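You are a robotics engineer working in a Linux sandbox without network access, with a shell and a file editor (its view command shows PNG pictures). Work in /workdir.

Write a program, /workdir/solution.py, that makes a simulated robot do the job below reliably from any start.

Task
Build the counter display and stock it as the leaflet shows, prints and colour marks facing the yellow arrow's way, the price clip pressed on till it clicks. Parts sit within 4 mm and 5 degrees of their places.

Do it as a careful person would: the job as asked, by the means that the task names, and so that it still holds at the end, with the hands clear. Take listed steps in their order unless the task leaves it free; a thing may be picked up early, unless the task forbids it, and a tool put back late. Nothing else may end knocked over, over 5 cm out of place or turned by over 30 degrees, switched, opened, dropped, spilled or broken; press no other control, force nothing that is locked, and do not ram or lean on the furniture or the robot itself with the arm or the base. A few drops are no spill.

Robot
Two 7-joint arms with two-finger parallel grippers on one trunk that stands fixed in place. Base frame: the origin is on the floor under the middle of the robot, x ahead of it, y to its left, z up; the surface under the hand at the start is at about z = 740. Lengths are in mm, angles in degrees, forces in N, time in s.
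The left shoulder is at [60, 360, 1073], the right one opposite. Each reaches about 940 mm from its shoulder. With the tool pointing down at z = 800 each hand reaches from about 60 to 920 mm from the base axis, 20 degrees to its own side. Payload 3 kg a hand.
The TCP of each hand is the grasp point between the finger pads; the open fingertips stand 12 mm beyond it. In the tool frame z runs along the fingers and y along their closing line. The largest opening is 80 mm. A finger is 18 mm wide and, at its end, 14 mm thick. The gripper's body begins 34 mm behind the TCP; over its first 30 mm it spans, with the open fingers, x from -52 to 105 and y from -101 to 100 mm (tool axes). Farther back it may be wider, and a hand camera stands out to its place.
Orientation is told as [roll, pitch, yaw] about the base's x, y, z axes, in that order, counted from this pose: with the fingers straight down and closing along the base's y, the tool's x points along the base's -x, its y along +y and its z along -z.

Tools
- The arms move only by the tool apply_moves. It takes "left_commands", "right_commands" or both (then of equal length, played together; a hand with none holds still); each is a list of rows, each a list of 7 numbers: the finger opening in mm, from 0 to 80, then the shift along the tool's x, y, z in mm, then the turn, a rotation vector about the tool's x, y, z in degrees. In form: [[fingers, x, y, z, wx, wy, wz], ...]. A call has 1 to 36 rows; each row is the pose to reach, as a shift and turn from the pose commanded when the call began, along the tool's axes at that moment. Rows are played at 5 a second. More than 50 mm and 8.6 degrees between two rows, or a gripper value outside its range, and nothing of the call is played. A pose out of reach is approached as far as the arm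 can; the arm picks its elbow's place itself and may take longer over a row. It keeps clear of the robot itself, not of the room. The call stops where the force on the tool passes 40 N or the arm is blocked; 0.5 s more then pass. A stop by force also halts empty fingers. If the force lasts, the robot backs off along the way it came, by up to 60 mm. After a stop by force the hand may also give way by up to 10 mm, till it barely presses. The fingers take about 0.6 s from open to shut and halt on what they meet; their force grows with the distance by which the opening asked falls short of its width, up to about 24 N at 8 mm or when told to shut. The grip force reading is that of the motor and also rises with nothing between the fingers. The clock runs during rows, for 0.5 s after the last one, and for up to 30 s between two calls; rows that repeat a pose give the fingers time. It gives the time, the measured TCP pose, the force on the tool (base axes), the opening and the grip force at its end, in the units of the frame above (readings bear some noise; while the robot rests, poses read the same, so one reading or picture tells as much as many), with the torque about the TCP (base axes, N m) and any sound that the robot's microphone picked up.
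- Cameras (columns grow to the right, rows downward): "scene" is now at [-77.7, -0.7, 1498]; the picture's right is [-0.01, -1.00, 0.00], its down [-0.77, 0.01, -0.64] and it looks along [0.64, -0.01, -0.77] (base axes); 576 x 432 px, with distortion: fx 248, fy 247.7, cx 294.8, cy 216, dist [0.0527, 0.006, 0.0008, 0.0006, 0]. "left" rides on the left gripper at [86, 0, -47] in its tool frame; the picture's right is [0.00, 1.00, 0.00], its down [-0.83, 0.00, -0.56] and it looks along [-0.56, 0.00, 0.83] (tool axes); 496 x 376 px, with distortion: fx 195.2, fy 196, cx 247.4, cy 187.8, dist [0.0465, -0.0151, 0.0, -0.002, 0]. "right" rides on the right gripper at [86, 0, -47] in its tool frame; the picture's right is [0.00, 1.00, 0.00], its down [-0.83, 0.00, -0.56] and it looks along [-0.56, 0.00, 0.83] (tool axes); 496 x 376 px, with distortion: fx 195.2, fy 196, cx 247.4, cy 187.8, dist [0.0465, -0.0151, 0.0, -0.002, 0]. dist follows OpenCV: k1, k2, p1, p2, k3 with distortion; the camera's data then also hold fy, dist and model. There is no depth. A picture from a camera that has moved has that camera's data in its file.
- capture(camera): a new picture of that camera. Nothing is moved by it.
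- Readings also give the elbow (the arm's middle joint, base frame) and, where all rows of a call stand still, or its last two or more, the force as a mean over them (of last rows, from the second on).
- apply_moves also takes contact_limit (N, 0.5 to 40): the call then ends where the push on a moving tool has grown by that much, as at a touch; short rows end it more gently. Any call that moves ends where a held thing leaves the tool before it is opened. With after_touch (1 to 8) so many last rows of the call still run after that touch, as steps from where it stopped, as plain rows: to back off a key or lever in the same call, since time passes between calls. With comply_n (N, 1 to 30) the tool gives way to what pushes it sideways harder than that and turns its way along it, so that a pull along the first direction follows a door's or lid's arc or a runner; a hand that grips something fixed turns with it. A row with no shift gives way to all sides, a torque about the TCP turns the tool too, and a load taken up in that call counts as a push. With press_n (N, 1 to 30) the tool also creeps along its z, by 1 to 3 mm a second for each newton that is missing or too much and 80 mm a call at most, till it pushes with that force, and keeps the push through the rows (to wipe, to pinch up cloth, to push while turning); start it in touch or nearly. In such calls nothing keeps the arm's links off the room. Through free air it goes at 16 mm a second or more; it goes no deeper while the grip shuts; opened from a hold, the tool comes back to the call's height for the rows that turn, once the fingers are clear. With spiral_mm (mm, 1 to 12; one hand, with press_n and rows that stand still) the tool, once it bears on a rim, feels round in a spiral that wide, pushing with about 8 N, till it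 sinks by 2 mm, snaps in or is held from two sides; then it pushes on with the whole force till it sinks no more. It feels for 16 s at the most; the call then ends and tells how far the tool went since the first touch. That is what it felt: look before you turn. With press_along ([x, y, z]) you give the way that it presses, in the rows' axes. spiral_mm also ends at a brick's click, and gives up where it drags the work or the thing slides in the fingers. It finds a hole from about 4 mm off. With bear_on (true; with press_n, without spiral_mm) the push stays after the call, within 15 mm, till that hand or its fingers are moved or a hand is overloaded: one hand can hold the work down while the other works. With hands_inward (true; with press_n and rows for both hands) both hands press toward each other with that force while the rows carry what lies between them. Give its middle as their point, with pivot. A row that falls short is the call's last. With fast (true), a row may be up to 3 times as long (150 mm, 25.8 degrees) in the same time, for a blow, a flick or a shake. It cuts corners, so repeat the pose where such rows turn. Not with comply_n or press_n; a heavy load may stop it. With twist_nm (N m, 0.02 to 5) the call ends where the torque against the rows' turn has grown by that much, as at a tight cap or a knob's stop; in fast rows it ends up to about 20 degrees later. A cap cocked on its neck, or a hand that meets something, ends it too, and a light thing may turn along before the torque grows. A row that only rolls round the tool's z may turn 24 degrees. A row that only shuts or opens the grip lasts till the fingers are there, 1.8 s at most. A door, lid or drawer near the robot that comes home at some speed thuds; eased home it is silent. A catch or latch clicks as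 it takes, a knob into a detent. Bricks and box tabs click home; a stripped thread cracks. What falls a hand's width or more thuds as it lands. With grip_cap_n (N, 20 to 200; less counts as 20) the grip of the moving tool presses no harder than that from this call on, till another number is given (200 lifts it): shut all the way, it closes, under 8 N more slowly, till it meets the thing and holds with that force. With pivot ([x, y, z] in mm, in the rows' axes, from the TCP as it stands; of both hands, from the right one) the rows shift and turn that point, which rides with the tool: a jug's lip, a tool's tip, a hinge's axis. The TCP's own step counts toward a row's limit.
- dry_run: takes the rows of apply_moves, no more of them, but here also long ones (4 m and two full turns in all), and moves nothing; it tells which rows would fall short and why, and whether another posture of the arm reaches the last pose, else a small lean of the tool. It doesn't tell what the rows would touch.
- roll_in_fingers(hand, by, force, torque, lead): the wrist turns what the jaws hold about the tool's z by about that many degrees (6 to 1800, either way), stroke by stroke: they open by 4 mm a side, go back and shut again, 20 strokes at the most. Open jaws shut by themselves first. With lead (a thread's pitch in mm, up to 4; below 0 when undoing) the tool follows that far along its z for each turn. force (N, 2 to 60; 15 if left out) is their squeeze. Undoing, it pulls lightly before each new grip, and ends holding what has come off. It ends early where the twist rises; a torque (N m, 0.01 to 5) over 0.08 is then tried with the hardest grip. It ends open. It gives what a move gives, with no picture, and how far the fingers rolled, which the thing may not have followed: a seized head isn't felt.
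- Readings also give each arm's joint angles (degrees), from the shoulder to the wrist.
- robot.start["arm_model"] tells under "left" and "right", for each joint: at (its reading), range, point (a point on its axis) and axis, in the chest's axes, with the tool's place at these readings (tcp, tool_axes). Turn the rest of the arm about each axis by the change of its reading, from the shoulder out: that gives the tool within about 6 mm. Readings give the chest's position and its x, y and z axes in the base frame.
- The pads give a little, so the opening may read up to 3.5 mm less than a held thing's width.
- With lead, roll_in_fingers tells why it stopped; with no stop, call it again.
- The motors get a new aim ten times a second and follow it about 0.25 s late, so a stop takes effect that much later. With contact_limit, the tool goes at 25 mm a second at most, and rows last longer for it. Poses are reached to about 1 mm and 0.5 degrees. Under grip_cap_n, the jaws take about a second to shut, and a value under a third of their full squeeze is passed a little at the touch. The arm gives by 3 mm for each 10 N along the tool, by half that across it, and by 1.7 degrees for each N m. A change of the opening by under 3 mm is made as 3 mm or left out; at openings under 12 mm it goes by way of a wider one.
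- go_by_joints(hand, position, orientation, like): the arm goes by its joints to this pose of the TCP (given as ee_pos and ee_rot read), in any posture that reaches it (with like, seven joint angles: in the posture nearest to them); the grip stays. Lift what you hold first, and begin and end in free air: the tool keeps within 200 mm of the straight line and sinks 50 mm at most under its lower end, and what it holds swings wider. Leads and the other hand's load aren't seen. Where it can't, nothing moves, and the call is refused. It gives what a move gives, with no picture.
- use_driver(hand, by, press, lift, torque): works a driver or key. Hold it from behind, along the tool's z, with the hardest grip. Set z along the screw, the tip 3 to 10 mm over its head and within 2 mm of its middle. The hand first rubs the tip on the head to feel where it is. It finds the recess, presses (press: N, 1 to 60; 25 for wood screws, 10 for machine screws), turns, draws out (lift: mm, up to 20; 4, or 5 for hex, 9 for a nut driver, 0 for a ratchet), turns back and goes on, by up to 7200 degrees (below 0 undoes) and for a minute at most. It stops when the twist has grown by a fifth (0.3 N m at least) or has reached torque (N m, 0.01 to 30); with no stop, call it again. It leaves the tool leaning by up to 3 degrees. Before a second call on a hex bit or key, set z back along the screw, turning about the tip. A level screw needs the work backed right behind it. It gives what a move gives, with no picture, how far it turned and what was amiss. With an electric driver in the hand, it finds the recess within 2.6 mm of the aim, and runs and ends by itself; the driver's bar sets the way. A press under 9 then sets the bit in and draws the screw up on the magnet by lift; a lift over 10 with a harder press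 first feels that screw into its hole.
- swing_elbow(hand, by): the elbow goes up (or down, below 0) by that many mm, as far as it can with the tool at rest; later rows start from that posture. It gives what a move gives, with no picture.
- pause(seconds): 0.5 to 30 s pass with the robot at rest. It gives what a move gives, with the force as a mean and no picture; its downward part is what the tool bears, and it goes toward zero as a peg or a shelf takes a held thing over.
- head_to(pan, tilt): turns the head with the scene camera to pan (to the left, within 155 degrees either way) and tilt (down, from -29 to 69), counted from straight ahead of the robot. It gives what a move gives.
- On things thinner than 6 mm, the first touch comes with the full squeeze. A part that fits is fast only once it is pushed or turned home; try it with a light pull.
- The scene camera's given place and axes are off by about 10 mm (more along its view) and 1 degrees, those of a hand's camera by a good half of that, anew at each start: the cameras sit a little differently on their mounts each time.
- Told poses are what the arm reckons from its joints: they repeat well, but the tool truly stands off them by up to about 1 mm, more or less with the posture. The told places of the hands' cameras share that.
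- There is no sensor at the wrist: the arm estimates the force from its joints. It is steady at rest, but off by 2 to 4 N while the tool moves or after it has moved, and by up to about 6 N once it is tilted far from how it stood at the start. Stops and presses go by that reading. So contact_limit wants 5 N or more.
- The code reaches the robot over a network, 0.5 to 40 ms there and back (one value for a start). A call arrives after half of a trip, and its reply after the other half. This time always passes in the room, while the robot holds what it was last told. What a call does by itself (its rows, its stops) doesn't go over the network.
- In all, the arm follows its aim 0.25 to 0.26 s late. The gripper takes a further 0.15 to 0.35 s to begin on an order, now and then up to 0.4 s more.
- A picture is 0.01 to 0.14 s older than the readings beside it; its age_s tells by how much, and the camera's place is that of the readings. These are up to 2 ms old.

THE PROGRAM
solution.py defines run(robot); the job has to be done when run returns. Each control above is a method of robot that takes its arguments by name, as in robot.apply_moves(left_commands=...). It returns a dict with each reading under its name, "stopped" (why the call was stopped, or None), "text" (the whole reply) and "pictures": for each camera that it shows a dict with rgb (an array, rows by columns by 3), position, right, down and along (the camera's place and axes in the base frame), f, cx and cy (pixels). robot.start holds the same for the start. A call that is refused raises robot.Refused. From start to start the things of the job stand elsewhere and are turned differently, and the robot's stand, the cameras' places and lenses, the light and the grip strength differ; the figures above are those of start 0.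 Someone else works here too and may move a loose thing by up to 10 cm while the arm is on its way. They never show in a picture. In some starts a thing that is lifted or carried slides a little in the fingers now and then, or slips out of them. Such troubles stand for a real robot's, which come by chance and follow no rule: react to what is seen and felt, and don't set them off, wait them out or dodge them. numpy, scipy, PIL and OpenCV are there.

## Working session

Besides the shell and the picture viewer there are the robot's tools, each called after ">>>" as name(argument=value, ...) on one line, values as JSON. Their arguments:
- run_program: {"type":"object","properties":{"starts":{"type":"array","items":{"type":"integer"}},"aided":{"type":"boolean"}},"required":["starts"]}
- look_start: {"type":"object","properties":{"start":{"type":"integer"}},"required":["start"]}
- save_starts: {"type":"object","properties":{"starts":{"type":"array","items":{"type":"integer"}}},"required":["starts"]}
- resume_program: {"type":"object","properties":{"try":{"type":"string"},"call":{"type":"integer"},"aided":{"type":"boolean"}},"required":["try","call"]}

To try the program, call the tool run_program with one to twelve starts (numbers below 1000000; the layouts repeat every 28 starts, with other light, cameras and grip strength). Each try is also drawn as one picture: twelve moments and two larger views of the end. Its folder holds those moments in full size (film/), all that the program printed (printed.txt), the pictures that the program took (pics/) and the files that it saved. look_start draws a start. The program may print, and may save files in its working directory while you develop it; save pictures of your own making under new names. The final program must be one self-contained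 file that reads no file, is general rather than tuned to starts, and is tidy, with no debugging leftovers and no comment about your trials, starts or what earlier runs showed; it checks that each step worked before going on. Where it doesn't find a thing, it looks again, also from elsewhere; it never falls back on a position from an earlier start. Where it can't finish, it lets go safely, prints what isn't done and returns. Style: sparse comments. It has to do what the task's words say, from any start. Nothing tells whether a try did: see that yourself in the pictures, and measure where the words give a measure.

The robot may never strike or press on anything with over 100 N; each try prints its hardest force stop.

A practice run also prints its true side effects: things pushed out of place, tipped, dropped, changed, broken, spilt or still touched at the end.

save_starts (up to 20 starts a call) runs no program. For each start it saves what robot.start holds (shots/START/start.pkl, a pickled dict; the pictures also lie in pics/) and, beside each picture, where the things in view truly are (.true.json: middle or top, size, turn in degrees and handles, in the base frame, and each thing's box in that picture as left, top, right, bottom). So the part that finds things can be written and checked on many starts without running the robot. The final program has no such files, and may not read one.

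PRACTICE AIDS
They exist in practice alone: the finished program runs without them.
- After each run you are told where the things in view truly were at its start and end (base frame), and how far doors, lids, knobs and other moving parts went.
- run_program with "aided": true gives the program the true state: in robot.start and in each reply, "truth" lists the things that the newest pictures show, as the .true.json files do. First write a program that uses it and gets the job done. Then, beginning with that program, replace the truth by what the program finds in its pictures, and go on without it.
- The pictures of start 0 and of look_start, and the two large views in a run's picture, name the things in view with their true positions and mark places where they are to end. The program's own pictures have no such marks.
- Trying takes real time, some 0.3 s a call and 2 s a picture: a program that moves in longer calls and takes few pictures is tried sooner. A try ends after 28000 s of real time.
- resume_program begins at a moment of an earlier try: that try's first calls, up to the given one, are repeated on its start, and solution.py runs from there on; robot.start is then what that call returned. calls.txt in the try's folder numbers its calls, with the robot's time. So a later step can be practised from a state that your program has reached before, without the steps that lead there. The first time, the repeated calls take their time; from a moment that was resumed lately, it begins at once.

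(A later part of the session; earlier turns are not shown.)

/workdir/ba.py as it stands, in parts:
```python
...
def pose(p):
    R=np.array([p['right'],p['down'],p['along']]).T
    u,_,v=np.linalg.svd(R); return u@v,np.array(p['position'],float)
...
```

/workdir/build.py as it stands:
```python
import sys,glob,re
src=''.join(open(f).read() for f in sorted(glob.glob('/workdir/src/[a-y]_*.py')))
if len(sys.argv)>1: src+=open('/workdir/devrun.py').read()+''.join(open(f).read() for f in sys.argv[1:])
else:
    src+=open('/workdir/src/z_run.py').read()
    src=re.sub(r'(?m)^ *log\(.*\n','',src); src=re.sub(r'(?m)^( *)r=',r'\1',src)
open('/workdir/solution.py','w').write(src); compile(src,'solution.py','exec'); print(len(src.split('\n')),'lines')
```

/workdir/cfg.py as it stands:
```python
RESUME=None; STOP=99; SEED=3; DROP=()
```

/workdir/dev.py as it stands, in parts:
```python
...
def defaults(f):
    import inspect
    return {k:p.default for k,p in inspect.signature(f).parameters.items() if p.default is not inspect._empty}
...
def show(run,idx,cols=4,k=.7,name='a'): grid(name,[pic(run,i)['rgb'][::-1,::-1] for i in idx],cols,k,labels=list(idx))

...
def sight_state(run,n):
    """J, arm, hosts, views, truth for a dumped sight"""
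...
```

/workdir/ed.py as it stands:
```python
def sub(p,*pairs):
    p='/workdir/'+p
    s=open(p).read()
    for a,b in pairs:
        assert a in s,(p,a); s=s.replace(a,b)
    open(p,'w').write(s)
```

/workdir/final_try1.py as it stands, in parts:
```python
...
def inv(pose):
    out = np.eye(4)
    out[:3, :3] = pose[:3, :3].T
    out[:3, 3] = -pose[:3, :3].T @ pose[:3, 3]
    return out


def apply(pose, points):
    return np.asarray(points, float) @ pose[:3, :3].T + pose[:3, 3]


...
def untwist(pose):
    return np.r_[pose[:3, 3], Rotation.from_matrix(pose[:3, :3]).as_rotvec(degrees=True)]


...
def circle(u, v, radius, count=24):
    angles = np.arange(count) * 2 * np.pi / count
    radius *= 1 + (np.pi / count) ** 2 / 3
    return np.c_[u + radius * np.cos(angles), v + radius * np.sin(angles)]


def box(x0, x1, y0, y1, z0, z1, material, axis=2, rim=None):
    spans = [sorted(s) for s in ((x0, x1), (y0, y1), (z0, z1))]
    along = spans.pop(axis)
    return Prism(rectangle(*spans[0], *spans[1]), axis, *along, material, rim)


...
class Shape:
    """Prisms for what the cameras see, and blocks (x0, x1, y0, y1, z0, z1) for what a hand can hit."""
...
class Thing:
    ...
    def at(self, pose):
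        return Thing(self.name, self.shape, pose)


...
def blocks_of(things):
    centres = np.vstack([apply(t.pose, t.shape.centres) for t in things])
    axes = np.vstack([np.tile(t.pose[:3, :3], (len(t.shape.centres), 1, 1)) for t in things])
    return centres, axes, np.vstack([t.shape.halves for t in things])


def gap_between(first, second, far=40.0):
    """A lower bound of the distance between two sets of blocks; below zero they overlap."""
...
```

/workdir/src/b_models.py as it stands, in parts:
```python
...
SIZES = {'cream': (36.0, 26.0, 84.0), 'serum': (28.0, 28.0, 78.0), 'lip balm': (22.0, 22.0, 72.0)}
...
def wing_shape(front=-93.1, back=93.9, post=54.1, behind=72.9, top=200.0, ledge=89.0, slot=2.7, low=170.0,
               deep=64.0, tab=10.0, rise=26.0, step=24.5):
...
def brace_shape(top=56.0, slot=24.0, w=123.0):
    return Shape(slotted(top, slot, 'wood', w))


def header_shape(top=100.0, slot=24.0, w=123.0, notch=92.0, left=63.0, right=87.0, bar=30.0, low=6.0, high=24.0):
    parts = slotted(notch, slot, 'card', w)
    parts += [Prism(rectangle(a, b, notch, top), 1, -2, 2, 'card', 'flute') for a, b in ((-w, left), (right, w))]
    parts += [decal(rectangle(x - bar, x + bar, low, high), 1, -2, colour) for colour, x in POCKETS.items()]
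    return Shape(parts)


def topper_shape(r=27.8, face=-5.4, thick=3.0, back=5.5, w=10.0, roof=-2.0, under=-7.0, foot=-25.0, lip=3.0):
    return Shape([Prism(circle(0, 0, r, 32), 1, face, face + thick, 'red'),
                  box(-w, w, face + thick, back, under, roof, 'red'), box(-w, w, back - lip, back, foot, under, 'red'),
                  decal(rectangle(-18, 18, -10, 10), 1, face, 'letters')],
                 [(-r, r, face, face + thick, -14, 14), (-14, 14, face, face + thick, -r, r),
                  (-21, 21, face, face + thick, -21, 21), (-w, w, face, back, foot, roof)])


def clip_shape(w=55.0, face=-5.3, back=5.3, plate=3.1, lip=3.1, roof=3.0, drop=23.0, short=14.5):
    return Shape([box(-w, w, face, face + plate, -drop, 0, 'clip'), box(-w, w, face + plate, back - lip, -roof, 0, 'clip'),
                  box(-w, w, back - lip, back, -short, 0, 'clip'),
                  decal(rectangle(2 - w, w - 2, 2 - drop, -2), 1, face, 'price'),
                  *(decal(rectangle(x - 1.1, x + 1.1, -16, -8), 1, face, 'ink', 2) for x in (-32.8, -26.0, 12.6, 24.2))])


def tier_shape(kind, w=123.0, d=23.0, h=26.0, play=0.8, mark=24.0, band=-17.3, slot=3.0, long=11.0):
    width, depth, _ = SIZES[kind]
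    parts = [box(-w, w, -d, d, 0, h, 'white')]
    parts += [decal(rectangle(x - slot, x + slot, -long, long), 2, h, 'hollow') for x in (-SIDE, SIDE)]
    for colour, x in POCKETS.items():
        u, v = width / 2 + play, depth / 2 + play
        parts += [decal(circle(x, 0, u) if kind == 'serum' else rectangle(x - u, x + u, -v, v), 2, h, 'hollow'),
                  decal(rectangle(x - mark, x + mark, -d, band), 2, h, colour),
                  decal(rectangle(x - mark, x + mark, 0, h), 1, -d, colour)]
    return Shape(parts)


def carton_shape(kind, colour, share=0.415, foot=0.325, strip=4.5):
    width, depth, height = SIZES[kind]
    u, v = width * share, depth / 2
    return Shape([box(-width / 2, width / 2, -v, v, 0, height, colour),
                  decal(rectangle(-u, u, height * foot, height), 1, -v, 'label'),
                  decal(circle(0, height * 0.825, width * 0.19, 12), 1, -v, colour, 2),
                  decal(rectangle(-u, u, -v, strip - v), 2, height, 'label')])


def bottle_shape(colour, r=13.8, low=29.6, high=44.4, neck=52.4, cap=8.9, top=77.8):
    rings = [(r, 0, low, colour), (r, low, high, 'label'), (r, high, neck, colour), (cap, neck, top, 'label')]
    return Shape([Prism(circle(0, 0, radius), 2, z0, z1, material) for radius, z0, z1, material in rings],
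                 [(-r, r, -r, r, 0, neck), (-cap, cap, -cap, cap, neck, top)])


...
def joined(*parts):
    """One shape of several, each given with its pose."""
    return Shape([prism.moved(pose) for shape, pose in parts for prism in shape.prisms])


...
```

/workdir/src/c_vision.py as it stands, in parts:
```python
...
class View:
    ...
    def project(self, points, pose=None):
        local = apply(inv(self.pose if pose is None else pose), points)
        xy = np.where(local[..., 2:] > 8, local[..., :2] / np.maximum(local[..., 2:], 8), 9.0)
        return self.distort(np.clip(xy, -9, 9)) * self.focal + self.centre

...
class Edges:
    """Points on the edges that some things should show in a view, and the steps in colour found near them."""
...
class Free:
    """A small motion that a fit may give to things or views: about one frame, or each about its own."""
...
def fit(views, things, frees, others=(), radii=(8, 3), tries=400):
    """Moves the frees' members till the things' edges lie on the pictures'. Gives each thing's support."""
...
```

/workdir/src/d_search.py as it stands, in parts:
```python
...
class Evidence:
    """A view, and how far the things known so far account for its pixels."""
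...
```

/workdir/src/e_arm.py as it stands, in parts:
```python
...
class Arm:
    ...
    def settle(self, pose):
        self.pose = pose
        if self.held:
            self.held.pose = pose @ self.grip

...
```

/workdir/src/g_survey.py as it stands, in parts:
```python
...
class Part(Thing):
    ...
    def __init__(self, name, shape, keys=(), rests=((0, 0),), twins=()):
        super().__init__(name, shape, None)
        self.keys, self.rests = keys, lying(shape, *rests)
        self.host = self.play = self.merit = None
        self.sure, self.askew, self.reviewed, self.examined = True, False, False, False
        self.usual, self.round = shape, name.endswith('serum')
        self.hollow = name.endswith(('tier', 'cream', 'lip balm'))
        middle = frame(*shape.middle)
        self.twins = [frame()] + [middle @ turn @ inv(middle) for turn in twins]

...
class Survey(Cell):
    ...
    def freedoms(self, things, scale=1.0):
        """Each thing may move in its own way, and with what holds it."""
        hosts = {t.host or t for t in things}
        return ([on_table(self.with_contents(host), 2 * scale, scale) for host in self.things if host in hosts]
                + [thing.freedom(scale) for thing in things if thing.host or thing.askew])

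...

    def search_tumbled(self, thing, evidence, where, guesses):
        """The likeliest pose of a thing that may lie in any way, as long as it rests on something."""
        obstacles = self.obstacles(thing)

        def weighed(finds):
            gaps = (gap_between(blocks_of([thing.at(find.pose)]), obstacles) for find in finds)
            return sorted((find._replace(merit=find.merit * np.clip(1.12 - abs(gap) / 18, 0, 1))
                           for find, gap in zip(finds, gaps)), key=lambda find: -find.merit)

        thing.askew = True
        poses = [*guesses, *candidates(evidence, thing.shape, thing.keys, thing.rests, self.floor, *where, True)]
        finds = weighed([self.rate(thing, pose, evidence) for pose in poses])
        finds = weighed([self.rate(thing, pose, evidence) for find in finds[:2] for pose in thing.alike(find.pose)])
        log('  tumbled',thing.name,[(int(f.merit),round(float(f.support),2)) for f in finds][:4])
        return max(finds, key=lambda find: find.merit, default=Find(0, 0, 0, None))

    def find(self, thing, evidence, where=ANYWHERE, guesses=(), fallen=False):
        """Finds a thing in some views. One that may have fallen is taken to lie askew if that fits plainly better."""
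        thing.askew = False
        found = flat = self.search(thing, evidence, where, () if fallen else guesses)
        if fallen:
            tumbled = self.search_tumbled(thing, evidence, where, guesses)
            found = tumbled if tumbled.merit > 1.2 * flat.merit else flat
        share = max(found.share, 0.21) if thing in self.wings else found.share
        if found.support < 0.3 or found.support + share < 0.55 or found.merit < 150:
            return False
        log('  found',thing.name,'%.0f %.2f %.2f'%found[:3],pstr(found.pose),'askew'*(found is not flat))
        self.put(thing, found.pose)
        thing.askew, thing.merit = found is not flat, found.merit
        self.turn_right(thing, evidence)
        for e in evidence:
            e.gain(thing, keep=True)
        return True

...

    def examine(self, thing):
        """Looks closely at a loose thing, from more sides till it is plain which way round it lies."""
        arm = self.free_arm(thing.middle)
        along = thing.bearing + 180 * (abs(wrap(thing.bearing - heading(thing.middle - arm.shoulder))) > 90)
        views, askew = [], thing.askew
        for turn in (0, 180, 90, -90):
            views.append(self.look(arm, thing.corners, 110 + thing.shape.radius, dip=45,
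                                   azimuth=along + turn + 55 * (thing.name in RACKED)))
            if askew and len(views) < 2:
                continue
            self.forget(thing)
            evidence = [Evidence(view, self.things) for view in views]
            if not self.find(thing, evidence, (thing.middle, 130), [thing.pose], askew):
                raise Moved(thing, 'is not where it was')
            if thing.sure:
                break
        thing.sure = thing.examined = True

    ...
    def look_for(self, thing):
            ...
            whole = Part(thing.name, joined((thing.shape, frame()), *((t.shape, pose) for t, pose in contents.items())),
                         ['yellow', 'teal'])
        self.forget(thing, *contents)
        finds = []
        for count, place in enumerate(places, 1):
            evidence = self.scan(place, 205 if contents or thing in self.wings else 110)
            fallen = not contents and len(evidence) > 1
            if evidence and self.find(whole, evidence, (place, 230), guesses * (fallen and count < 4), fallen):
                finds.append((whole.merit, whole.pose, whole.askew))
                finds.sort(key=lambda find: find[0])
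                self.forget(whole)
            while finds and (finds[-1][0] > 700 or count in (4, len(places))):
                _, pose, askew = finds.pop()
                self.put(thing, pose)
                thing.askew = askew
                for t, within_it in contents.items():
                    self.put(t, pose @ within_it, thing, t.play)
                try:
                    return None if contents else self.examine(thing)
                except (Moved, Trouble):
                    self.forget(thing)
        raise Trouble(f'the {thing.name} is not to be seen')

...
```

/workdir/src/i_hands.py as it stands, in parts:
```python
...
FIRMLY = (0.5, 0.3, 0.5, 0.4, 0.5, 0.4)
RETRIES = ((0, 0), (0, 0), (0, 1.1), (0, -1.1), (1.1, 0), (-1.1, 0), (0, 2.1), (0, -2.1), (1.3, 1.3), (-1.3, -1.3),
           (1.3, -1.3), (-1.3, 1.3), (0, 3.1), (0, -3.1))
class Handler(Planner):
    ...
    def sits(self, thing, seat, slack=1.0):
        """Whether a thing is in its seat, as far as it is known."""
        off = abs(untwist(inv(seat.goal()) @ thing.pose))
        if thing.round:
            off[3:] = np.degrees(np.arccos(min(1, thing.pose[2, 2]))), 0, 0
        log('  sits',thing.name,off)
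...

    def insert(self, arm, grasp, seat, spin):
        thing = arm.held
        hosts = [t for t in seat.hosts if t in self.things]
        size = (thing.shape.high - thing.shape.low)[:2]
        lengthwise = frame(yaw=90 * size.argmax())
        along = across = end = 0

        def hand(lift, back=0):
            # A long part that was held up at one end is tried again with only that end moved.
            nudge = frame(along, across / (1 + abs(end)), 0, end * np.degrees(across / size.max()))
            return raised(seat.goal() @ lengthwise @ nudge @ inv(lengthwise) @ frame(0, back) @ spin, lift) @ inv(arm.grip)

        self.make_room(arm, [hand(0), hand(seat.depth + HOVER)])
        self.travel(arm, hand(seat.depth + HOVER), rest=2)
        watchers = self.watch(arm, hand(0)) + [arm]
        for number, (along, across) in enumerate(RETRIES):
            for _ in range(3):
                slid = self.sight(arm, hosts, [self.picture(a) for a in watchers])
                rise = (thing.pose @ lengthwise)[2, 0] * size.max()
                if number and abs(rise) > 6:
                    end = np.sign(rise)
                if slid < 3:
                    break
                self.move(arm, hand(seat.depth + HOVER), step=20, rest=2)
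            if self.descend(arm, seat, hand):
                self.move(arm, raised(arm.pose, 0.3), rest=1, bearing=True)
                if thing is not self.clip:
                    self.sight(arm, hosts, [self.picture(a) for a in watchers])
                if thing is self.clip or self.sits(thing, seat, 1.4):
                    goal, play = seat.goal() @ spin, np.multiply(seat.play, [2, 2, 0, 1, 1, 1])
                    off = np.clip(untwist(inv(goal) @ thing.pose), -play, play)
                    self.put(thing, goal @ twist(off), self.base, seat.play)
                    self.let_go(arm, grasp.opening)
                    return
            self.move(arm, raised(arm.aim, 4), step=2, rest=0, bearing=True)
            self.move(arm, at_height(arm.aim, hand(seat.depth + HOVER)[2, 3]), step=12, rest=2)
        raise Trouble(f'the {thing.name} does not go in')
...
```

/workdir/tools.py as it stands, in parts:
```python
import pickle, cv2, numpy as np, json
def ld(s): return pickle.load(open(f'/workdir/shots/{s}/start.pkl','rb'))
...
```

```bash
cd /workdir && python - <<'E'
from ed import sub
sub('src/b_models.py',
('''share=0.415, foot=0.325, strip=4.5):
    width, depth, height = SIZES[kind]
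    u, v = width * share, depth / 2
    return Shape([box(-width / 2, width / 2, -v, v, 0, height, colour),
''','''share=0.404, foot=0.315, strip=4.1, bevel=0.13):
    width, depth, height = SIZES[kind]
    u, v = width * share, depth / 2 - bevel
    return Shape([box(bevel - width / 2, width / 2 - bevel, -v, v, 0, height, colour),
'''),
('circle(0, height * 0.825, width * 0.19, 12)','circle(0, height * 0.888 - width * 0.2, width * 0.2, 12)'))
E
cat > t40.py <<'E'
from dev import *
import sys,os
B={'serum':lambda n,**k:bottle_shape(n.split()[0],**k),'clip':lambda n,**k:clip_shape(**k),'topper':lambda n,**k:topper_shape(**k),'header':lambda n,**k:header_shape(**k),
'brace':lambda n,**k:brace_shape(**k),'wing':lambda n,**k:wing_shape(**k),'tier':lambda n,**k:tier_shape(n[:-5],**k)}
F={'serum':bottle_shape,'clip':clip_shape,'topper':topper_shape,'header':header_shape,'brace':brace_shape,'wing':wing_shape,'tier':tier_shape}
for kind in sys.argv[1:]:
  kw=defaults(F[kind]); k0=dict(kw); names=list(kw)
  shape=lambda n,kw,sq: (lambda s:s if abs(sq-1).max()<1e-6 else joined((s,np.diag([*sq,1]))))(B[kind](n,**kw))
  S=[]
  for f in sorted(glob.glob('runs/03[3-7]*/sight_*.pkl')):
    d=pickle.load(open(f,'rb'))
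    if not d['held'].endswith(kind) or not d['hosts'] or len(S)>=30: continue
    key=(f.split('/')[1],d['held'])
    if any(s[0]==key for s in S): continue
    J,arm,hosts,views,T,d=sight_state(key[0],d['np']); t=arm.held
    wob=[Free([v],[1,1,1,.15,.15,.15]) for v in views if v.camera!=arm.name]
    fit(views,hosts,[*J.freedoms(hosts),*wob],J.things,(9,4))
    S.append((key,t,[o for o in J.things if o is not t],views,arm.pose,d['shape'],d['after'][t.name]))
  sups=[]
  for it in range(4):
    Js,St,Pl,sup,offs=[],[],[],[],[]
    alts={}
    for key,t,oth,views,P,sq,p0 in S:
        t.shape=shape(t.name,kw,sq); t.pose=p0
        sup.append(fit(views,[t],[Free([t],FIRMLY,P)],oth,(3,2.5),0)[t][0]); offs.append(untwist(inv(p0)@t.pose))
        alt=[shape(t.name,dict(kw,**{n:kw[n]+.05}),sq) for n in names]
        for v in views:
            e=Edges(v,[t],oth,3,2.5); j=np.zeros((len(e.owner),len(names)))
            for k in range(len(names)):
                en=alt[k].ends[e.edge]; Q=en[:,0]+e.share[:,None]*(en[:,1]-en[:,0])
                j[:,k]=((v.project(apply(t.pose,Q))-e.pixels)*e.normal).sum(1)/.05
            Js.append(j); St.append(e.strength); Pl.append(e.place)
    st,m,inf=settle(np.vstack(Js),np.vstack(St),np.vstack(Pl),np.zeros(len(names)),np.zeros(len(names)),3)
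    sups.append('%.3f'%np.mean(sup))
    for n,s in zip(names,st): kw[n]+=s
  sd=np.sqrt(np.diag(np.linalg.inv(inf)))
  print(kind,len(S),sups,np.mean(offs,0),', '.join('%s %.1f>%.2f(%.2f)'%(n,k0[n],kw[n],s) for n,s in zip(names,sd) if abs(kw[n]-k0[n])>.2),flush=True)
E
(python t40.py serum clip topper header > o1.txt 2>&1 &) ; python t40.py brace wing tier; sleep 5; cat o1.txt
```

```text
brace 20 ['0.622', '0.622', '0.622', '0.622'] [0.03 0.05 0.01 0.07 0.   0.02] slot 24.0>24.36(0.29)
serum 30 ['0.555', '0.563', '0.562', '0.562'] [ 0.17 -0.03  0.02 -0.06 -0.13  0.  ] r 13.8>14.04(0.02), low 29.6>29.81(0.03), neck 52.4>51.99(0.08)Traceback (most recent call last):
  File "/workdir/t40.py", line 15, in <module>
    J,arm,hosts,views,T,d=sight_state(key[0],d['np']); t=arm.held
                          ~~~~~~~~~~~^^^^^^^^^^^^^^^^
  File "/workdir/dev.py", line 82, in sight_state
    run=glob.glob(f'/workdir/runs/{run}*')[0]; d=pickle.load(open(f'{run}/sight_{n:03d}.pkl','rb')); J=offline(run.split('/')[-1],0); J.things=[]
                                                             ~~~~^^^^^^^^^^^^^^^^^^^^^^^^^^^^^^^^^
FileNotFoundError: [Errno 2] No such file or directory: '/workdir/runs/035_start11/sight_034.pkl'
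```

```bash
cd /workdir && sed -i "s|glob.glob(f'/workdir/runs/{run}\*')\[0\]|sorted(glob.glob(f'/workdir/runs/{run}*'))[0]|" dev.py && (python t40.py clip topper header > o1.txt 2>&1 &) ; python t40.py wing tier; sleep 20; cat o1.txt
```

```text
wing 30 ['0.633', '0.635', '0.634', '0.635'] [-0.07  0.07 -0.05  0.01  0.02  0.01] ledge 89.0>89.72(0.11), slot 2.7>3.38(0.07), low 170.0>170.31(0.33), deep 64.0>65.05(0.17)
tier 30 ['0.749', '0.759', '0.763', '0.764'] [-0.08 -0.02  0.02 -0.07  0.05  0.01] w 123.0>123.45(0.06), slot 3.0>2.74(0.14), long 11.0>10.55(0.32)
clip 28 ['0.666', '0.686', '0.690', '0.692'] [ 0.01 -0.02 -0.18 -0.06 -0.04  0.02] drop 23.0>23.57(0.07)
topper 13 ['0.589', '0.610', '0.611', '0.612'] [-0.05 -0.02 -0.08 -0.04  0.04 -0.05] r 27.8>27.54(0.06), roof -2.0>-1.75(0.25), under -7.0>-6.17(0.32), foot -25.0>-25.89(0.39), lip 3.0>2.52(0.09)
header 14 ['0.750', '0.753', '0.754', '0.754'] [-0.11 -0.01  0.04 -0.01  0.02 -0.  ] top 100.0>100.22(0.05), slot 24.0>23.79(0.06), notch 92.0>92.68(0.13), left 63.0>63.29(0.21), right 87.0>86.78(0.13)
```

```bash
cd /workdir && python - <<'E'
from ed import sub
sub('src/b_models.py',
('r=13.8, low=29.6, high=44.4, neck=52.4','r=14.0, low=29.8, high=44.4, neck=52.0'),
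('def tier_shape(kind, w=123.0, d=23.0, h=26.0, play=0.8, mark=24.0, band=-17.3, slot=3.0, long=11.0)','def tier_shape(kind, w=123.4, d=23.0, h=26.0, play=0.8, mark=24.0, band=-17.3, slot=2.8, long=10.6)'),
('drop=23.0','drop=23.5'),('def topper_shape(r=27.8','def topper_shape(r=27.6'))
sub('src/i_hands.py',
('''        along = across = end = 0
''','''        along = across = end = 0
        as_taken = arm.grip
'''),
('''        for number, (along, across) in enumerate(RETRIES):
''','''        for number, (along, across) in enumerate(RETRIES):
            if number % 3 == 2 and thing.goods:
                arm.grip = as_taken
                arm.settle(arm.pose)
'''),
('self.sits(thing, seat, 1.4):','self.sits(thing, seat, 2.1 if thing.goods else 1.4):'))
sub('src/g_survey.py',
('''        self.hollow = name.endswith(('tier', 'cream', 'lip balm'))
''','''        self.hollow, self.goods = name.endswith(('tier', 'cream', 'lip balm')), name.endswith(tuple(SIZES))
'''))
E
awk '/== step 10/,0' runs/037_start66/log.txt | grep -v "dry" | cut -c1-170 | sed 's/  */ /g' | head -64
```

```text
== step 10 pink serum call 396
#398 apply r t688 n23 [438.7, -548.1, 1135.0] [6.0, -1.4, 0.2] w 79.6 F [0.5, -2.5, 0.2] 
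#399 apply r t689 n2 [429.7, -569.8, 1140.0] [0.1, 0.0, -0.1] w 79.6 F [-1.4, -1.9, 2.2] 
#401 apply l t692 n13 [428.1, 570.5, 1139.5] [0.3, -0.1, -0.1] w 39.8 F [0.8, -1.5, -1.7] 
 plan pink serum left 3.1 (0.0 0.0 70.5 | 0.0 0.0 0.0) of 31
#403 apply l t694 n2 [428.1, 570.5, 1139.4] [0.2, -0.1, -0.1] w 31.6 F [0.8, -1.4, -1.6] 
#405 apply l t699 n21 [272.4, -206.0, 869.5] [-126.3, 0.0, 0.3] w 31.6 F [-0.6, -2.5, -0.5] 
#406 capture left -> p079
 recheck pink serum 0.71 [-0.1 -2.7 0. 0. 0. -0. ]
 search pink serum [(1327, 0.71), (1297, 0.7)]
#407 apply l t700 n1 [274.3, -206.0, 846.9] [-126.3, 0.0, 0.2] w 31.6 F [-1.0, -1.1, -0.1] 
#408 apply l t703 n15 [275.5, -205.6, 820.2] [-126.2, 0.0, 0.1] w 31.6 F [0.3, -1.1, -0.5] {'contact_limit': 8} 
#409 apply l t705 n2 [275.4, -205.7, 819.0] [-126.2, 0.0, 0.1] w 17.3 F [-0.4, 0.0, -1.1] 
#410 apply l t706 n4 [276.0, -205.0, 833.7] [-126.2, 0.0, 0.1] w 17.3 F [0.5, -0.8, -2.2] {'contact_limit': 20} 
#412 apply l t707 n21 [275.7, -204.8, 949.8] [-126.2, 0.0, 0.1] w 0.0 F [1.1, -2.0, -1.6] stopped in row 4 (left hand): the held thing left the tool; the commanded pose 
#413 pause r t708 n0 [429.7, -569.7, 1140.0] [0.2, 0.0, -0.1] w 79.6 F [-1.5, -2.0, -0.1] {'seconds': 0.5} 
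 MOVED the pink serum has left the fingers
#415 apply l t713 n20 [429.8, 569.6, 1141.0] [-0.1, 0.0, 0.0] w 0.0 F [0.6, -1.6, -0.5] 
#417 apply r t716 n12 [287.5, -201.1, 937.6] [15.1, 24.2, -0.2] w 79.6 F [-1.1, -4.8, -0.1] 
#418 capture right -> p080
#420 apply r t719 n8 [282.1, -192.9, 937.9] [60.2, 23.8, 0.0] w 79.6 F [-0.6, -2.0, 0.7] 
#421 capture right -> p081
 search pink serum [(1573, 0.6), (962, 0.43), (380, 0.35), (82, 0.15)]
 tumbled pink serum [(1885, 0.72), (1804, 0.7), (225, 0.37), (200, 0.38)]
 found pink serum 1573 0.76 0.60 (276.6 -224.9 762.9 | 10.8 0.0 90.0) 
 turns pink serum [1884, 461]
#423 apply r t728 n19 [334.9, -316.6, 838.0] [135.1, -36.1, 0.0] w 79.6 F [-0.8, -2.8, 1.6] 
#424 capture right -> p082
 search pink serum [(253, 0.44), (252, 0.44), (29, 0.24), (27, 0.23)]
 found pink serum 254 0.39 0.44 (255.4 -189.7 762.9 | 0.6 0.0 90.0) 
 turns pink serum [402, 1]
#426 apply r t735 n23 [429.2, -570.0, 1140.2] [-0.1, 0.0, -0.3] w 79.6 F [0.1, -1.1, 0.5] 
#427 go_by r t738 n0 [429.5, -570.3, 1140.0] [0.0, 0.0, 0.1] w 79.6 F [-0.8, -3.0, 1.6] {'hand': 'right'} 
 plan pink serum left 13.3 (12.0 0.0 42.0 | 0.0 90.0 -0.0) of 11
#429 apply l t740 n2 [429.9, 569.7, 1140.7] [-0.1, 0.0, 0.1] w 38.9 F [2.3, -0.6, -0.5] 
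#431 apply l t750 n36 [330.1, -285.2, 907.6] [-33.6, 0.0, 0.0] w 38.9 F [0.9, -1.0, -1.3] 
#432 apply l t754 n19 [283.9, -251.6, 937.2] [177.1, 0.2, 0.1] w 38.9 F [1.2, -1.6, -0.9] 
#433 apply l t758 n18 [255.8, -232.1, 824.6] [90.7, 0.0, 0.1] w 38.9 F [1.1, -0.3, 0.1] 
#434 capture left -> p083
 recheck pink serum 0.11 [ 1.7 0. 0.2 0. -0.9 -0. ]
 search pink serum [(1422, 0.43), (789, 0.31), (559, 0.34), (125, 0.14)]
 MOVED the pink serum is not where it was
#436 apply l t765 n25 [349.4, -222.9, 993.6] [-122.8, -4.5, -0.3] w 38.9 F [0.3, -2.1, -0.9] 
#437 apply l t769 n19 [442.2, -214.1, 979.7] [23.5, -9.2, 0.2] w 38.9 F [-0.9, -1.9, 0.1] 
#438 apply l t777 n36 [398.6, 709.7, 1094.6] [25.8, 7.3, 0.0] w 38.9 F [0.4, -2.0, -1.2] 
#439 apply l t779 n8 [429.0, 569.6, 1139.9] [0.1, 0.2, 0.0] w 38.9 F [1.7, -1.5, -0.2] 
#440 go_by l t785 n0 [429.4, 570.1, 1140.2] [0.0, 0.0, -0.1] w 38.9 F [0.2, -2.0, -1.9] {'hand': 'left'} 
#442 apply r t788 n11 [301.6, -255.0, 937.2] [-15.2, 24.1, -0.1] w 79.6 F [-0.7, -4.5, 2.4] 
#443 capture right -> p084
#445 apply r t792 n14 [291.5, -237.6, 938.3] [75.3, 24.2, -0.1] w 79.6 F [-1.4, -4.8, 0.1] 
#446 capture right -> p085
 search pink serum [(1341, 0.55), (1332, 0.54), (339, 0.32), (315, 0.31)]
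 tumbled pink serum [(1148, 0.6), (892, 0.61), (192, 0.36), (161, 0.39)]
 found pink serum 1342 0.75 0.55 (276.5 -222.3 762.9 | 10.3 0.0 90.0) 
 turns pink serum [1767, 528]
#448 apply r t800 n18 [335.4, -313.5, 839.1] [134.9, -35.9, 0.0] w 79.6 F [-0.5, -5.2, 0.3] 
#449 capture right -> p086
 search pink serum [(275, 0.45), (269, 0.44), (48, 0.28), (43, 0.26)]
 found pink serum 276 0.40 0.45 (255.5 -191.8 762.9 | 1.5 0.0 90.0) 
 turns pink serum [428, 11]
#451 apply r t806 n23 [430.1, -570.7, 1139.6] [-0.1, -0.2, -0.1] w 79.6 F [-2.3, -3.3, 1.8] 
#452 go_by r t809 n0 [429.7, -570.3, 1140.1] [-0.1, 0.0, -0.1] w 79.6 F [-1.3, -3.2, 1.4] {'hand': 'right'} 
 plan pink serum left 13.3 (12.0 -0.0 42.0 | 0.0 90.0 0.0) of 11
#454 apply l t811 n2 [429.9, 569.9, 1140.1] [0.0, 0.0, -0.1] w 38.9 F [0.9, -2.2, -0.5] 
```

```bash
cd /workdir && python - <<'E'
from dev import *
show('037_start66',[80,81,82,83],4,.8)
E
```

```text
(no output)
```

View /workdir/v/a.png

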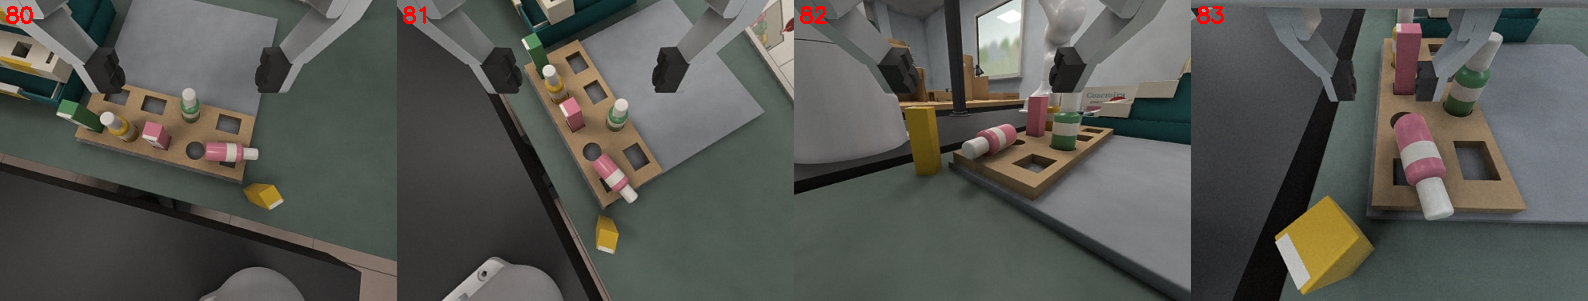

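```bash
cd /workdir && sed -n 110,260p src/f_cell.py; cat fallen.py last.py
```

```text
                    break
        return least

    def elbow_room(self, arm, joints):
        return gap_between(blocks_of([arm.forearm(joints)]), self.obstacles(arm.held))

    def routes(self, arm, start, goal, obstacles, opening=None, load=None):
        """Free ways between two poses: straight, or up, across and down, or else grown at random from both ends."""
        def free(need, *poses):
            return self.clearance(arm, poses, obstacles, opening, load, need) >= need

        def passable(*way):
            postures = (arm.posture(pose)[0] for pose in arm.steps([way[0], *way], 70, 35))
            return free(14, *way) and all(joints is not None and self.elbow_room(arm, joints) > 5 for joints in postures)

        def rises(end, need, lowest):
            ups = (arm.eased(at_height(end, height)) for height in np.arange(lowest, 1290, 18))
            return itertools.takewhile(lambda up: free(min(3, need), end, up), ups)

        first, last = (self.clearance(arm, [end], obstacles, opening, load) - 0.6 for end in (start, goal))
        need = min(14, first, last)
        if (need > 7 or apart(start, goal)[0] < 25) and free(need, start, goal):
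            yield [goal]
        lowest = max(start[2, 3], goal[2, 3]) + 5
        for up, over in zip(rises(start, first, lowest), rises(goal, last, lowest)):
            middle = arm.steps([up, over], np.linalg.norm((up - over)[:3, 3]) / 1.9 + 1, 400)[0]
            out = (middle[:3, 3] - arm.shoulder) * [1, 1, 0]
            for way in ([up, over], [up, shifted(middle, out * (480 / np.linalg.norm(out) - 1)), over]):
                if passable(*way):
                    yield [*way, goal]
        random = np.random.default_rng(0)
        trees = [[[end]] + [[end, up] for up in rises(end, need, end[2, 3] + 20)] for end, need in ((start, first), (goal, last))]
        for side in (0, 1) * 120:
            way = trees[side][random.integers(len(trees[side]))]
            pose = tool(*random.normal(way[-1][:3, 3], (110, 110, 50)),
                        *random.normal(arm.angles(way[-1]) * [1, 0.6, 0.3], (35, 10, 0)))
            if pose[0, 3] > 280 and passable(way[-1], pose):
                trees[side].append([*way, pose])
                mate = min(trees[1 - side], key=lambda other: np.dot(apart(other[-1], pose), (1, 2)))
                if passable(pose, mate[-1]):
                    yield [*way, pose, *mate[::-1]][::1 - 2 * side][1:]

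    def travel(self, arm, goal, **options):
        """Takes a hand, with what it holds, to a pose by a free way."""
        other = self.other(arm)
        self.make_room(arm, [goal])
        for remedy in (None, self.park, self.raise_elbow):
            if remedy:
                remedy(other if remedy == self.park else arm)
            load = arm.held and (arm.held, arm.grip)
            for way in itertools.islice(self.routes(arm, arm.aim, goal, self.around(arm), load=load), 4):
                if self.in_reach(arm, way):
                    stopped = self.move(arm, *way, **options)
                    if not stopped:
                        return
                    if stopped != 'fell short':
                        raise Trouble(f'the {arm.name} hand was stopped on its way: {stopped}')
                    break
        raise Trouble(f'there is no free way for the {arm.name} hand')

    def raise_elbow(self, arm):
        try:
            self.note(self.robot.swing_elbow(hand=arm.name, by=200))
        except self.robot.Refused:
            pass

    def make_room(self, arm, poses):
        """Parks the other arm if it is near these poses."""
        other = self.other(arm)
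        mine = [arm.hand(pose, 80) for pose in poses] + [arm.held.at(pose @ arm.grip) for pose in poses if arm.held]
        mine += [arm.forearm(joints) for joints, _ in map(arm.posture, poses) if joints is not None]
        if gap_between(blocks_of(mine), blocks_of(self.body(other))) < 18:
            self.park(other)

    def park(self, arm, first=True):
        """Takes an empty hand out of the way, if need be after the other, and straightens its arm's posture."""
        goal = tool(430, 570 * arm.side, 1140)
        if arm.held or apart(arm.aim, goal)[0] < 10:
            return
        ways = itertools.islice(self.routes(arm, arm.aim, goal, self.around(arm)), 4)
        if not any(self.in_reach(arm, way) and not self.move(arm, *way) for way in ways) and first:
            self.park(self.other(arm), False)
            return self.park(arm, False)
        if arm.pose[2, 3] > 1100 and arm.pose[1, 3] * arm.side > 330 and self.twisted(arm):
            try:
                self.note(self.robot.go_by_joints(hand=arm.name, position=goal[:3, 3].tolist(), orientation=[0, 0, 0],
                                                  like=arm.posture(goal)[0].tolist()))
                arm.aim, arm.moves = arm.pose, 0
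            except self.robot.Refused:
                pass

    def twisted(self, arm):
        return abs(arm.joints[2]) > 35

    def picture(self, arm):
        picture = self.robot.capture(camera=arm.name)['pictures'][arm.name]
        other = self.other(arm)
        arm.settle(camera_pose(picture) @ inv(arm.camera))
        return View(picture, arm.name, arm.mount, [arm.hand(), other.hand(), other.forearm(other.joints)], self.table)

    def viewpoints(self, arm, points, distance, azimuth=None, dip=55, either=False, extra=(), keep_off=()):
        """Free hand poses that show these points, the best first. Extra things count as being there."""
        target = (points.min(0) + points.max(0)) / 2
        extra = list(extra)
        there = [t for t in self.things if t.name not in [e.name for e in extra]] + extra
        obstacles = blocks_of([self.bench, *there, *keep_off])
        options = []
        for turn, down, far in itertools.product(range(0, 360, 15), (20, 30, 42, 55, 68, 80), (1.0, 1.2, 1.45, 1.75, 2.1)):
            off = 0 if azimuth is None else abs(wrap(turn - azimuth))
            off = min(off, 180 - off) if either else off
            options.append(((off / 45) ** 2 + ((down - dip) / 30) ** 2 + 2.5 * (far - 1), turn, down, far))
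        found = []
        for cost, turn, down, far in sorted(options):
            if len(found) > 5 and cost > found[2][0]:
                break
            pose = watching(target, distance * far, turn, down)
            joints, strain = arm.posture(pose)
            hand = arm.hand(pose, 80)
            if strain > 2 or gap_between(blocks_of([hand, arm.forearm(joints)]), obstacles) < 22:
                continue
            eye = apply(pose, CAMERA)
            span = np.linalg.norm(points - eye, axis=1)
            rays = (points - eye) / span[:, None]
            local = rays @ frame(0, 0, 0, turn, down)[:3, :3]
            shown = (abs(local[:, 1:]) < local[:, :1] * [1.15, 0.87]).all(1) & (cast(eye, rays, [*there, hand])[0] > span - 5)
            found.append((cost + strain + 7 * (1 - shown.mean()) + apart(arm.aim, pose)[1] / 400, pose))
            found.sort(key=lambda option: option[0])
        return [pose for _, pose in found]

    def aim_at(self, arm, points, distance, **wishes):
        """Takes a hand to a good place for a picture of these points."""
        for pose in self.viewpoints(arm, np.asarray(points), distance, **wishes)[:4]:
            try:
                if arm.asked < 80:
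                    self.fingers(arm, 80)
                return self.travel(arm, pose, rest=2)
            except Trouble:
                continue
        raise Trouble(f'the {arm.name} hand finds no place to look from')

    def look(self, arm, points, distance, **wishes):
        self.aim_at(arm, points, distance, **wishes)
        return self.picture(arm)
from dev import *
import re,sys
def cases():
    out=[]
    for d in sorted(glob.glob('runs/0[2-9]*')):
        try: L=open(d+'/log.txt').read().split('\n')
        except: continue
        step=None
        for i,l in enumerate(L):
            if l.startswith('== step'): step=int(l.split()[2])
            m=re.search(r'MOVED the (.*) has left',l)
            if m and step is not None and glob.glob(f'{d}/state_{step}.pkl'):
                P=[]; tr=None
                for k in L[i+1:]:
                    if '-> p' in k: P.append(int(k.split('-> p')[1]))
                    if k.startswith('  found '+m.group(1)): tr=k
                    if k.startswith(('  plan','FAIL','== step')): break
                if tr:
                    v=[float(x) for x in re.findall(r'-?[\d.]+',tr[tr.index('('):])]; tr=frame(*v)
                if d.endswith('034_start5') and m.group(1)=='clip': tr=frame(651,148.7,740.6,-15.4,0,174)
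                dr=[k for k in L[i-6:i] if 'DROP' in k]; dr=frame(*[float(x) for x in re.findall(r'-?[\d.]+',dr[0][dr[0].index('('):])]) if dr else None
                if len(P)>1: out.append((d.split('/')[1],step,m.group(1),P[:2],tr,dr))
    return out
def one(c):
    run,step,name,P,tr,dr=c
    J=offline(run,step); t=J.part[name]; J.forget(t)
    V=[mkview(p,getattr(J,p['cam']).mount,table=J.table) for p in (pic(run,i) for i in P)]
    ev=[Evidence(v,J.things) for v in V]
    e=V[0].pose; at=(e[:3,3]+e[:3,2]*(760-e[2,3])/e[2,2])[:2]
    G=[]
    if dr is not None: t.pose=dr; G=J.landings(t)
    t0=time.time(); ok=J.find(t,ev,(at,230),G,True)
    return '%s %-16s %s %s %.0fs'%(run,name,'none' if not ok else 'merit %5d %s z%.0f'%(t.merit,'askew' if t.askew else '     ',t.middle[2]),'?' if tr is None else 'true z%.0f d%.0f'%(t.at(tr).middle[2],np.linalg.norm(t.at(tr).middle[:2]-at))+('' if not ok else ' err %.0f'%np.linalg.norm(t.middle-t.at(tr).middle)),time.time()-t0)
if __name__=='__main__':
    from multiprocessing import Pool
    with Pool(2) as p:
        for r in p.imap(one,[c for c in cases() if c[0]>=sys.argv[1]]): print(r,flush=True)
from dev import *
import sys,re
run,tag,name=sys.argv[1:4]; J=offline(run,tag); t=J.part[name]; N=len(glob.glob(f'runs/{run}/p[0-9]*.pkl')); k=int(sys.argv[4]) if len(sys.argv)>4 else 3
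end=pickle.load(open(f'runs/{run}/state_{tag}.pkl','rb'))['np']
V=[mkview(p,getattr(J,p['cam']).mount,table=J.table) for p in (pic(run,i) for i in range(end-k,end))]
grid('a',[zoom(v,[t],J.things,t.middle,110,2) for v in V],3,1)
```

```bash
cd /workdir && python - <<'E'
from ed import sub
sub('src/g_survey.py',
('''    def search_tumbled(self, thing, evidence, where, guesses):
        """The likeliest pose of a thing that may lie in any way, as long as it rests on something."""
        obstacles = self.obstacles(thing)

        def weighed(finds):
            gaps = (gap_between(blocks_of([thing.at(find.pose)]), obstacles) for find in finds)
            return sorted((find._replace(merit=find.merit * np.clip(1.12 - abs(gap) / 18, 0, 1))
                           for find, gap in zip(finds, gaps)), key=lambda find: -find.merit)

        thing.askew = True
''','''    def weigh(self, thing, find):
        """A find counts for less as it floats or is sunk in something; only upright goods stand in holes."""
        gap = gap_between(blocks_of([thing.at(find.pose)]), self.obstacles(thing))
        in_hole = thing.goods and find.pose[2, 2] > 0.99 and -14 < gap < 0
        return find if in_hole else find._replace(merit=find.merit * np.clip(1.12 - abs(gap) / 18, 0, 1))

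    def search_tumbled(self, thing, evidence, where, guesses):
        """The likeliest pose of a thing that may lie in any way, as long as it rests on something."""
        def weighed(finds):
            return sorted((self.weigh(thing, find) for find in finds), key=lambda find: -find.merit)

        thing.askew = True
'''),
('''            tumbled = self.search_tumbled(thing, evidence, where, guesses)
''','''            flat = self.weigh(thing, flat) if flat.merit else flat
            tumbled = self.search_tumbled(thing, evidence, where, guesses)
'''),
('''    def examine(self, thing):
        """Looks closely at a loose thing, from more sides till it is plain which way round it lies."""
''','''    def examine(self, thing, earlier=()):
        """Looks closely at a loose thing, from more sides till it is plain which way round it lies."""
'''),
('''            evidence = [Evidence(view, self.things) for view in views]
            if not self.find(thing, evidence, (thing.middle, 130), [thing.pose], askew):
''','''            evidence = [Evidence(view, self.things) for view in [*views, *earlier]]
            if not self.find(thing, evidence, (thing.middle, 130), [thing.pose], askew or bool(earlier)):
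'''),
('finds.append((whole.merit, whole.pose, whole.askew))','finds.append((whole.merit, whole.pose, whole.askew, [e.view for e in evidence]))'),
('_, pose, askew = finds.pop()','_, pose, askew, views = finds.pop()'),
('else self.examine(thing)\n                except','else self.examine(thing, views)\n                except'))
E
grep -n "guesses" src/g_survey.py | head -20; python fallen.py 034
```

```text
129:    def search(self, thing, evidence, where=ANYWHERE, guesses=(), floor=None):
132:        poses = [*guesses, *candidates(evidence, thing.shape, thing.keys, thing.rests, floor, *where)]
134:        for number, find in enumerate(finds[len(guesses):], len(guesses)):
152:    def search_tumbled(self, thing, evidence, where, guesses):
158:        poses = [*guesses, *candidates(evidence, thing.shape, thing.keys, thing.rests, self.floor, *where, True)]
164:    def find(self, thing, evidence, where=ANYWHERE, guesses=(), fallen=False):
167:        found = flat = self.search(thing, evidence, where, () if fallen else guesses)
170:            tumbled = self.search_tumbled(thing, evidence, where, guesses)
281:        guesses = [tier.pose for tier in self.tiers]
284:        found = [tier for tier in self.tiers if self.find(tier, evidence, guesses=guesses)]
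297:                self.find(thing, evidence, guesses=[hole.pose])
375:        places, guesses = ([], []) if thing.pose is None else ([thing.middle[:2]], self.landings(thing))
388:            if evidence and self.find(whole, evidence, (place, 230), guesses * (fallen and count < 4), fallen):
034_start10 clip             merit  3342       z745 true z745 d6 err 0 6s
034_start10 pink cream       merit  2759       z791 true z791 d5 err 1 5s
034_start10 green cream      merit  2268       z791 true z791 d9 err 1 5s
034_start10 yellow cream     merit  1943       z762 true z762 d47 err 2 5s
034_start10 green serum      merit   890       z788 true z788 d9 err 1 5s
034_start10 yellow serum     none true z788 d5 5s
034_start10 green lip balm   merit  1313 askew z780 true z781 d14 err 1 5s
034_start10 pink lip balm    merit  1064       z785 true z785 d10 err 1 4s
034_start10 pink serum       merit   678       z788 true z788 d7 err 1 5s
034_start10 yellow lip balm  merit   279 askew z774 true z776 d10 err 3 4s
034_start10 topper           merit  1473 askew z747 true z746 d56 err 1 4s
034_start26 clip             merit  2160       z754 true z754 d4 err 0 7s
034_start27 clip             merit  2622       z748 true z748 d22 err 0 5s
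034_start27 pink cream       merit  3996 askew z779 true z779 d58 err 0 4s
034_start27 green cream      merit  2516       z791 true z791 d11 err 0 5s
034_start27 yellow cream     merit  2827 askew z774 true z774 d36 err 1 4s
034_start27 pink serum       none true z1002 d345 5s
034_start27 green serum      merit  1277       z788 true z788 d10 err 0 4s
034_start27 yellow serum     merit  1513       z754 true z754 d11 err 1 4s
034_start27 yellow serum     merit  1417       z754 true z754 d11 err 1 4s
034_start27 pink lip balm    merit  1701 askew z774 true z772 d11 err 2 5s
034_start27 green lip balm   merit  1484       z776 true z776 d10 err 1 5s
034_start27 yellow lip balm  merit  1515       z751 true z751 d11 err 0 5s
034_start27 topper           merit   553 askew z784 true z785 d11 err 1 4s
034_start5 clip             merit  1593 askew z752 true z752 d30 err 1 6s
034_start5 green serum      none ? 5s
035_start1 near wing        merit   549 askew z849 true z851 d5 err 2 4s
035_start1 far wing         merit  3347 askew z849 true z850 d6 err 1 4s
035_start1 brace            merit  2359 askew z776 true z751 d31 err 36 5s
035_start1 lip balm tier    merit 12695       z762 true z762 d3 err 0 6s
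035_start1 serum tier       merit 11884       z762 true z762 d4 err 0 6s
035_start1 cream tier       merit 11140       z762 true z762 d2 err 0 6s
035_start11 near wing        merit  6627 askew z852 true z852 d48 err 0 4s
035_start11 far wing         none true z838 d71 3s
035_start11 brace            merit  2206 askew z773 ? 4s
035_start11 lip balm tier    merit 12883       z762 true z762 d5 err 1 6s
035_start11 serum tier       merit 12974       z762 true z762 d5 err 1 5s
035_start11 cream tier       merit 12759       z762 true z762 d5 err 1 5s
035_start26 near wing        merit   573 askew z849 ? 4s
035_start5 near wing        merit   595 askew z849 true z849 d11 err 1 4s
035_start6 near wing        merit   730 askew z849 true z849 d21 err 1 4s
035_start9 near wing        merit   254 askew z849 ? 3s
036_start5 near wing        merit   905 askew z849 true z849 d8 err 1 4s
036_start6 near wing        merit  2685 askew z853 true z854 d42 err 1 4s
036_start6 far wing         merit   984 askew z849 true z849 d9 err 0 4s
036_start6 brace            merit  6564 askew z787 true z787 d19 err 1 4s
036_start9 near wing        merit  5058 askew z853 true z853 d47 err 0 3s
036_start9 far wing         merit   434 askew z849 true z848 d18 err 1 3s
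036_start9 brace            merit  1400 askew z772 true z774 d6 err 2 4s
037_start66 pink serum       merit  1974 askew z771 true z763 d26 err 44 4s
```

```bash
cd /workdir
python build.py cfg.py devstate.py x3.py
```

```text
2623 lines
```

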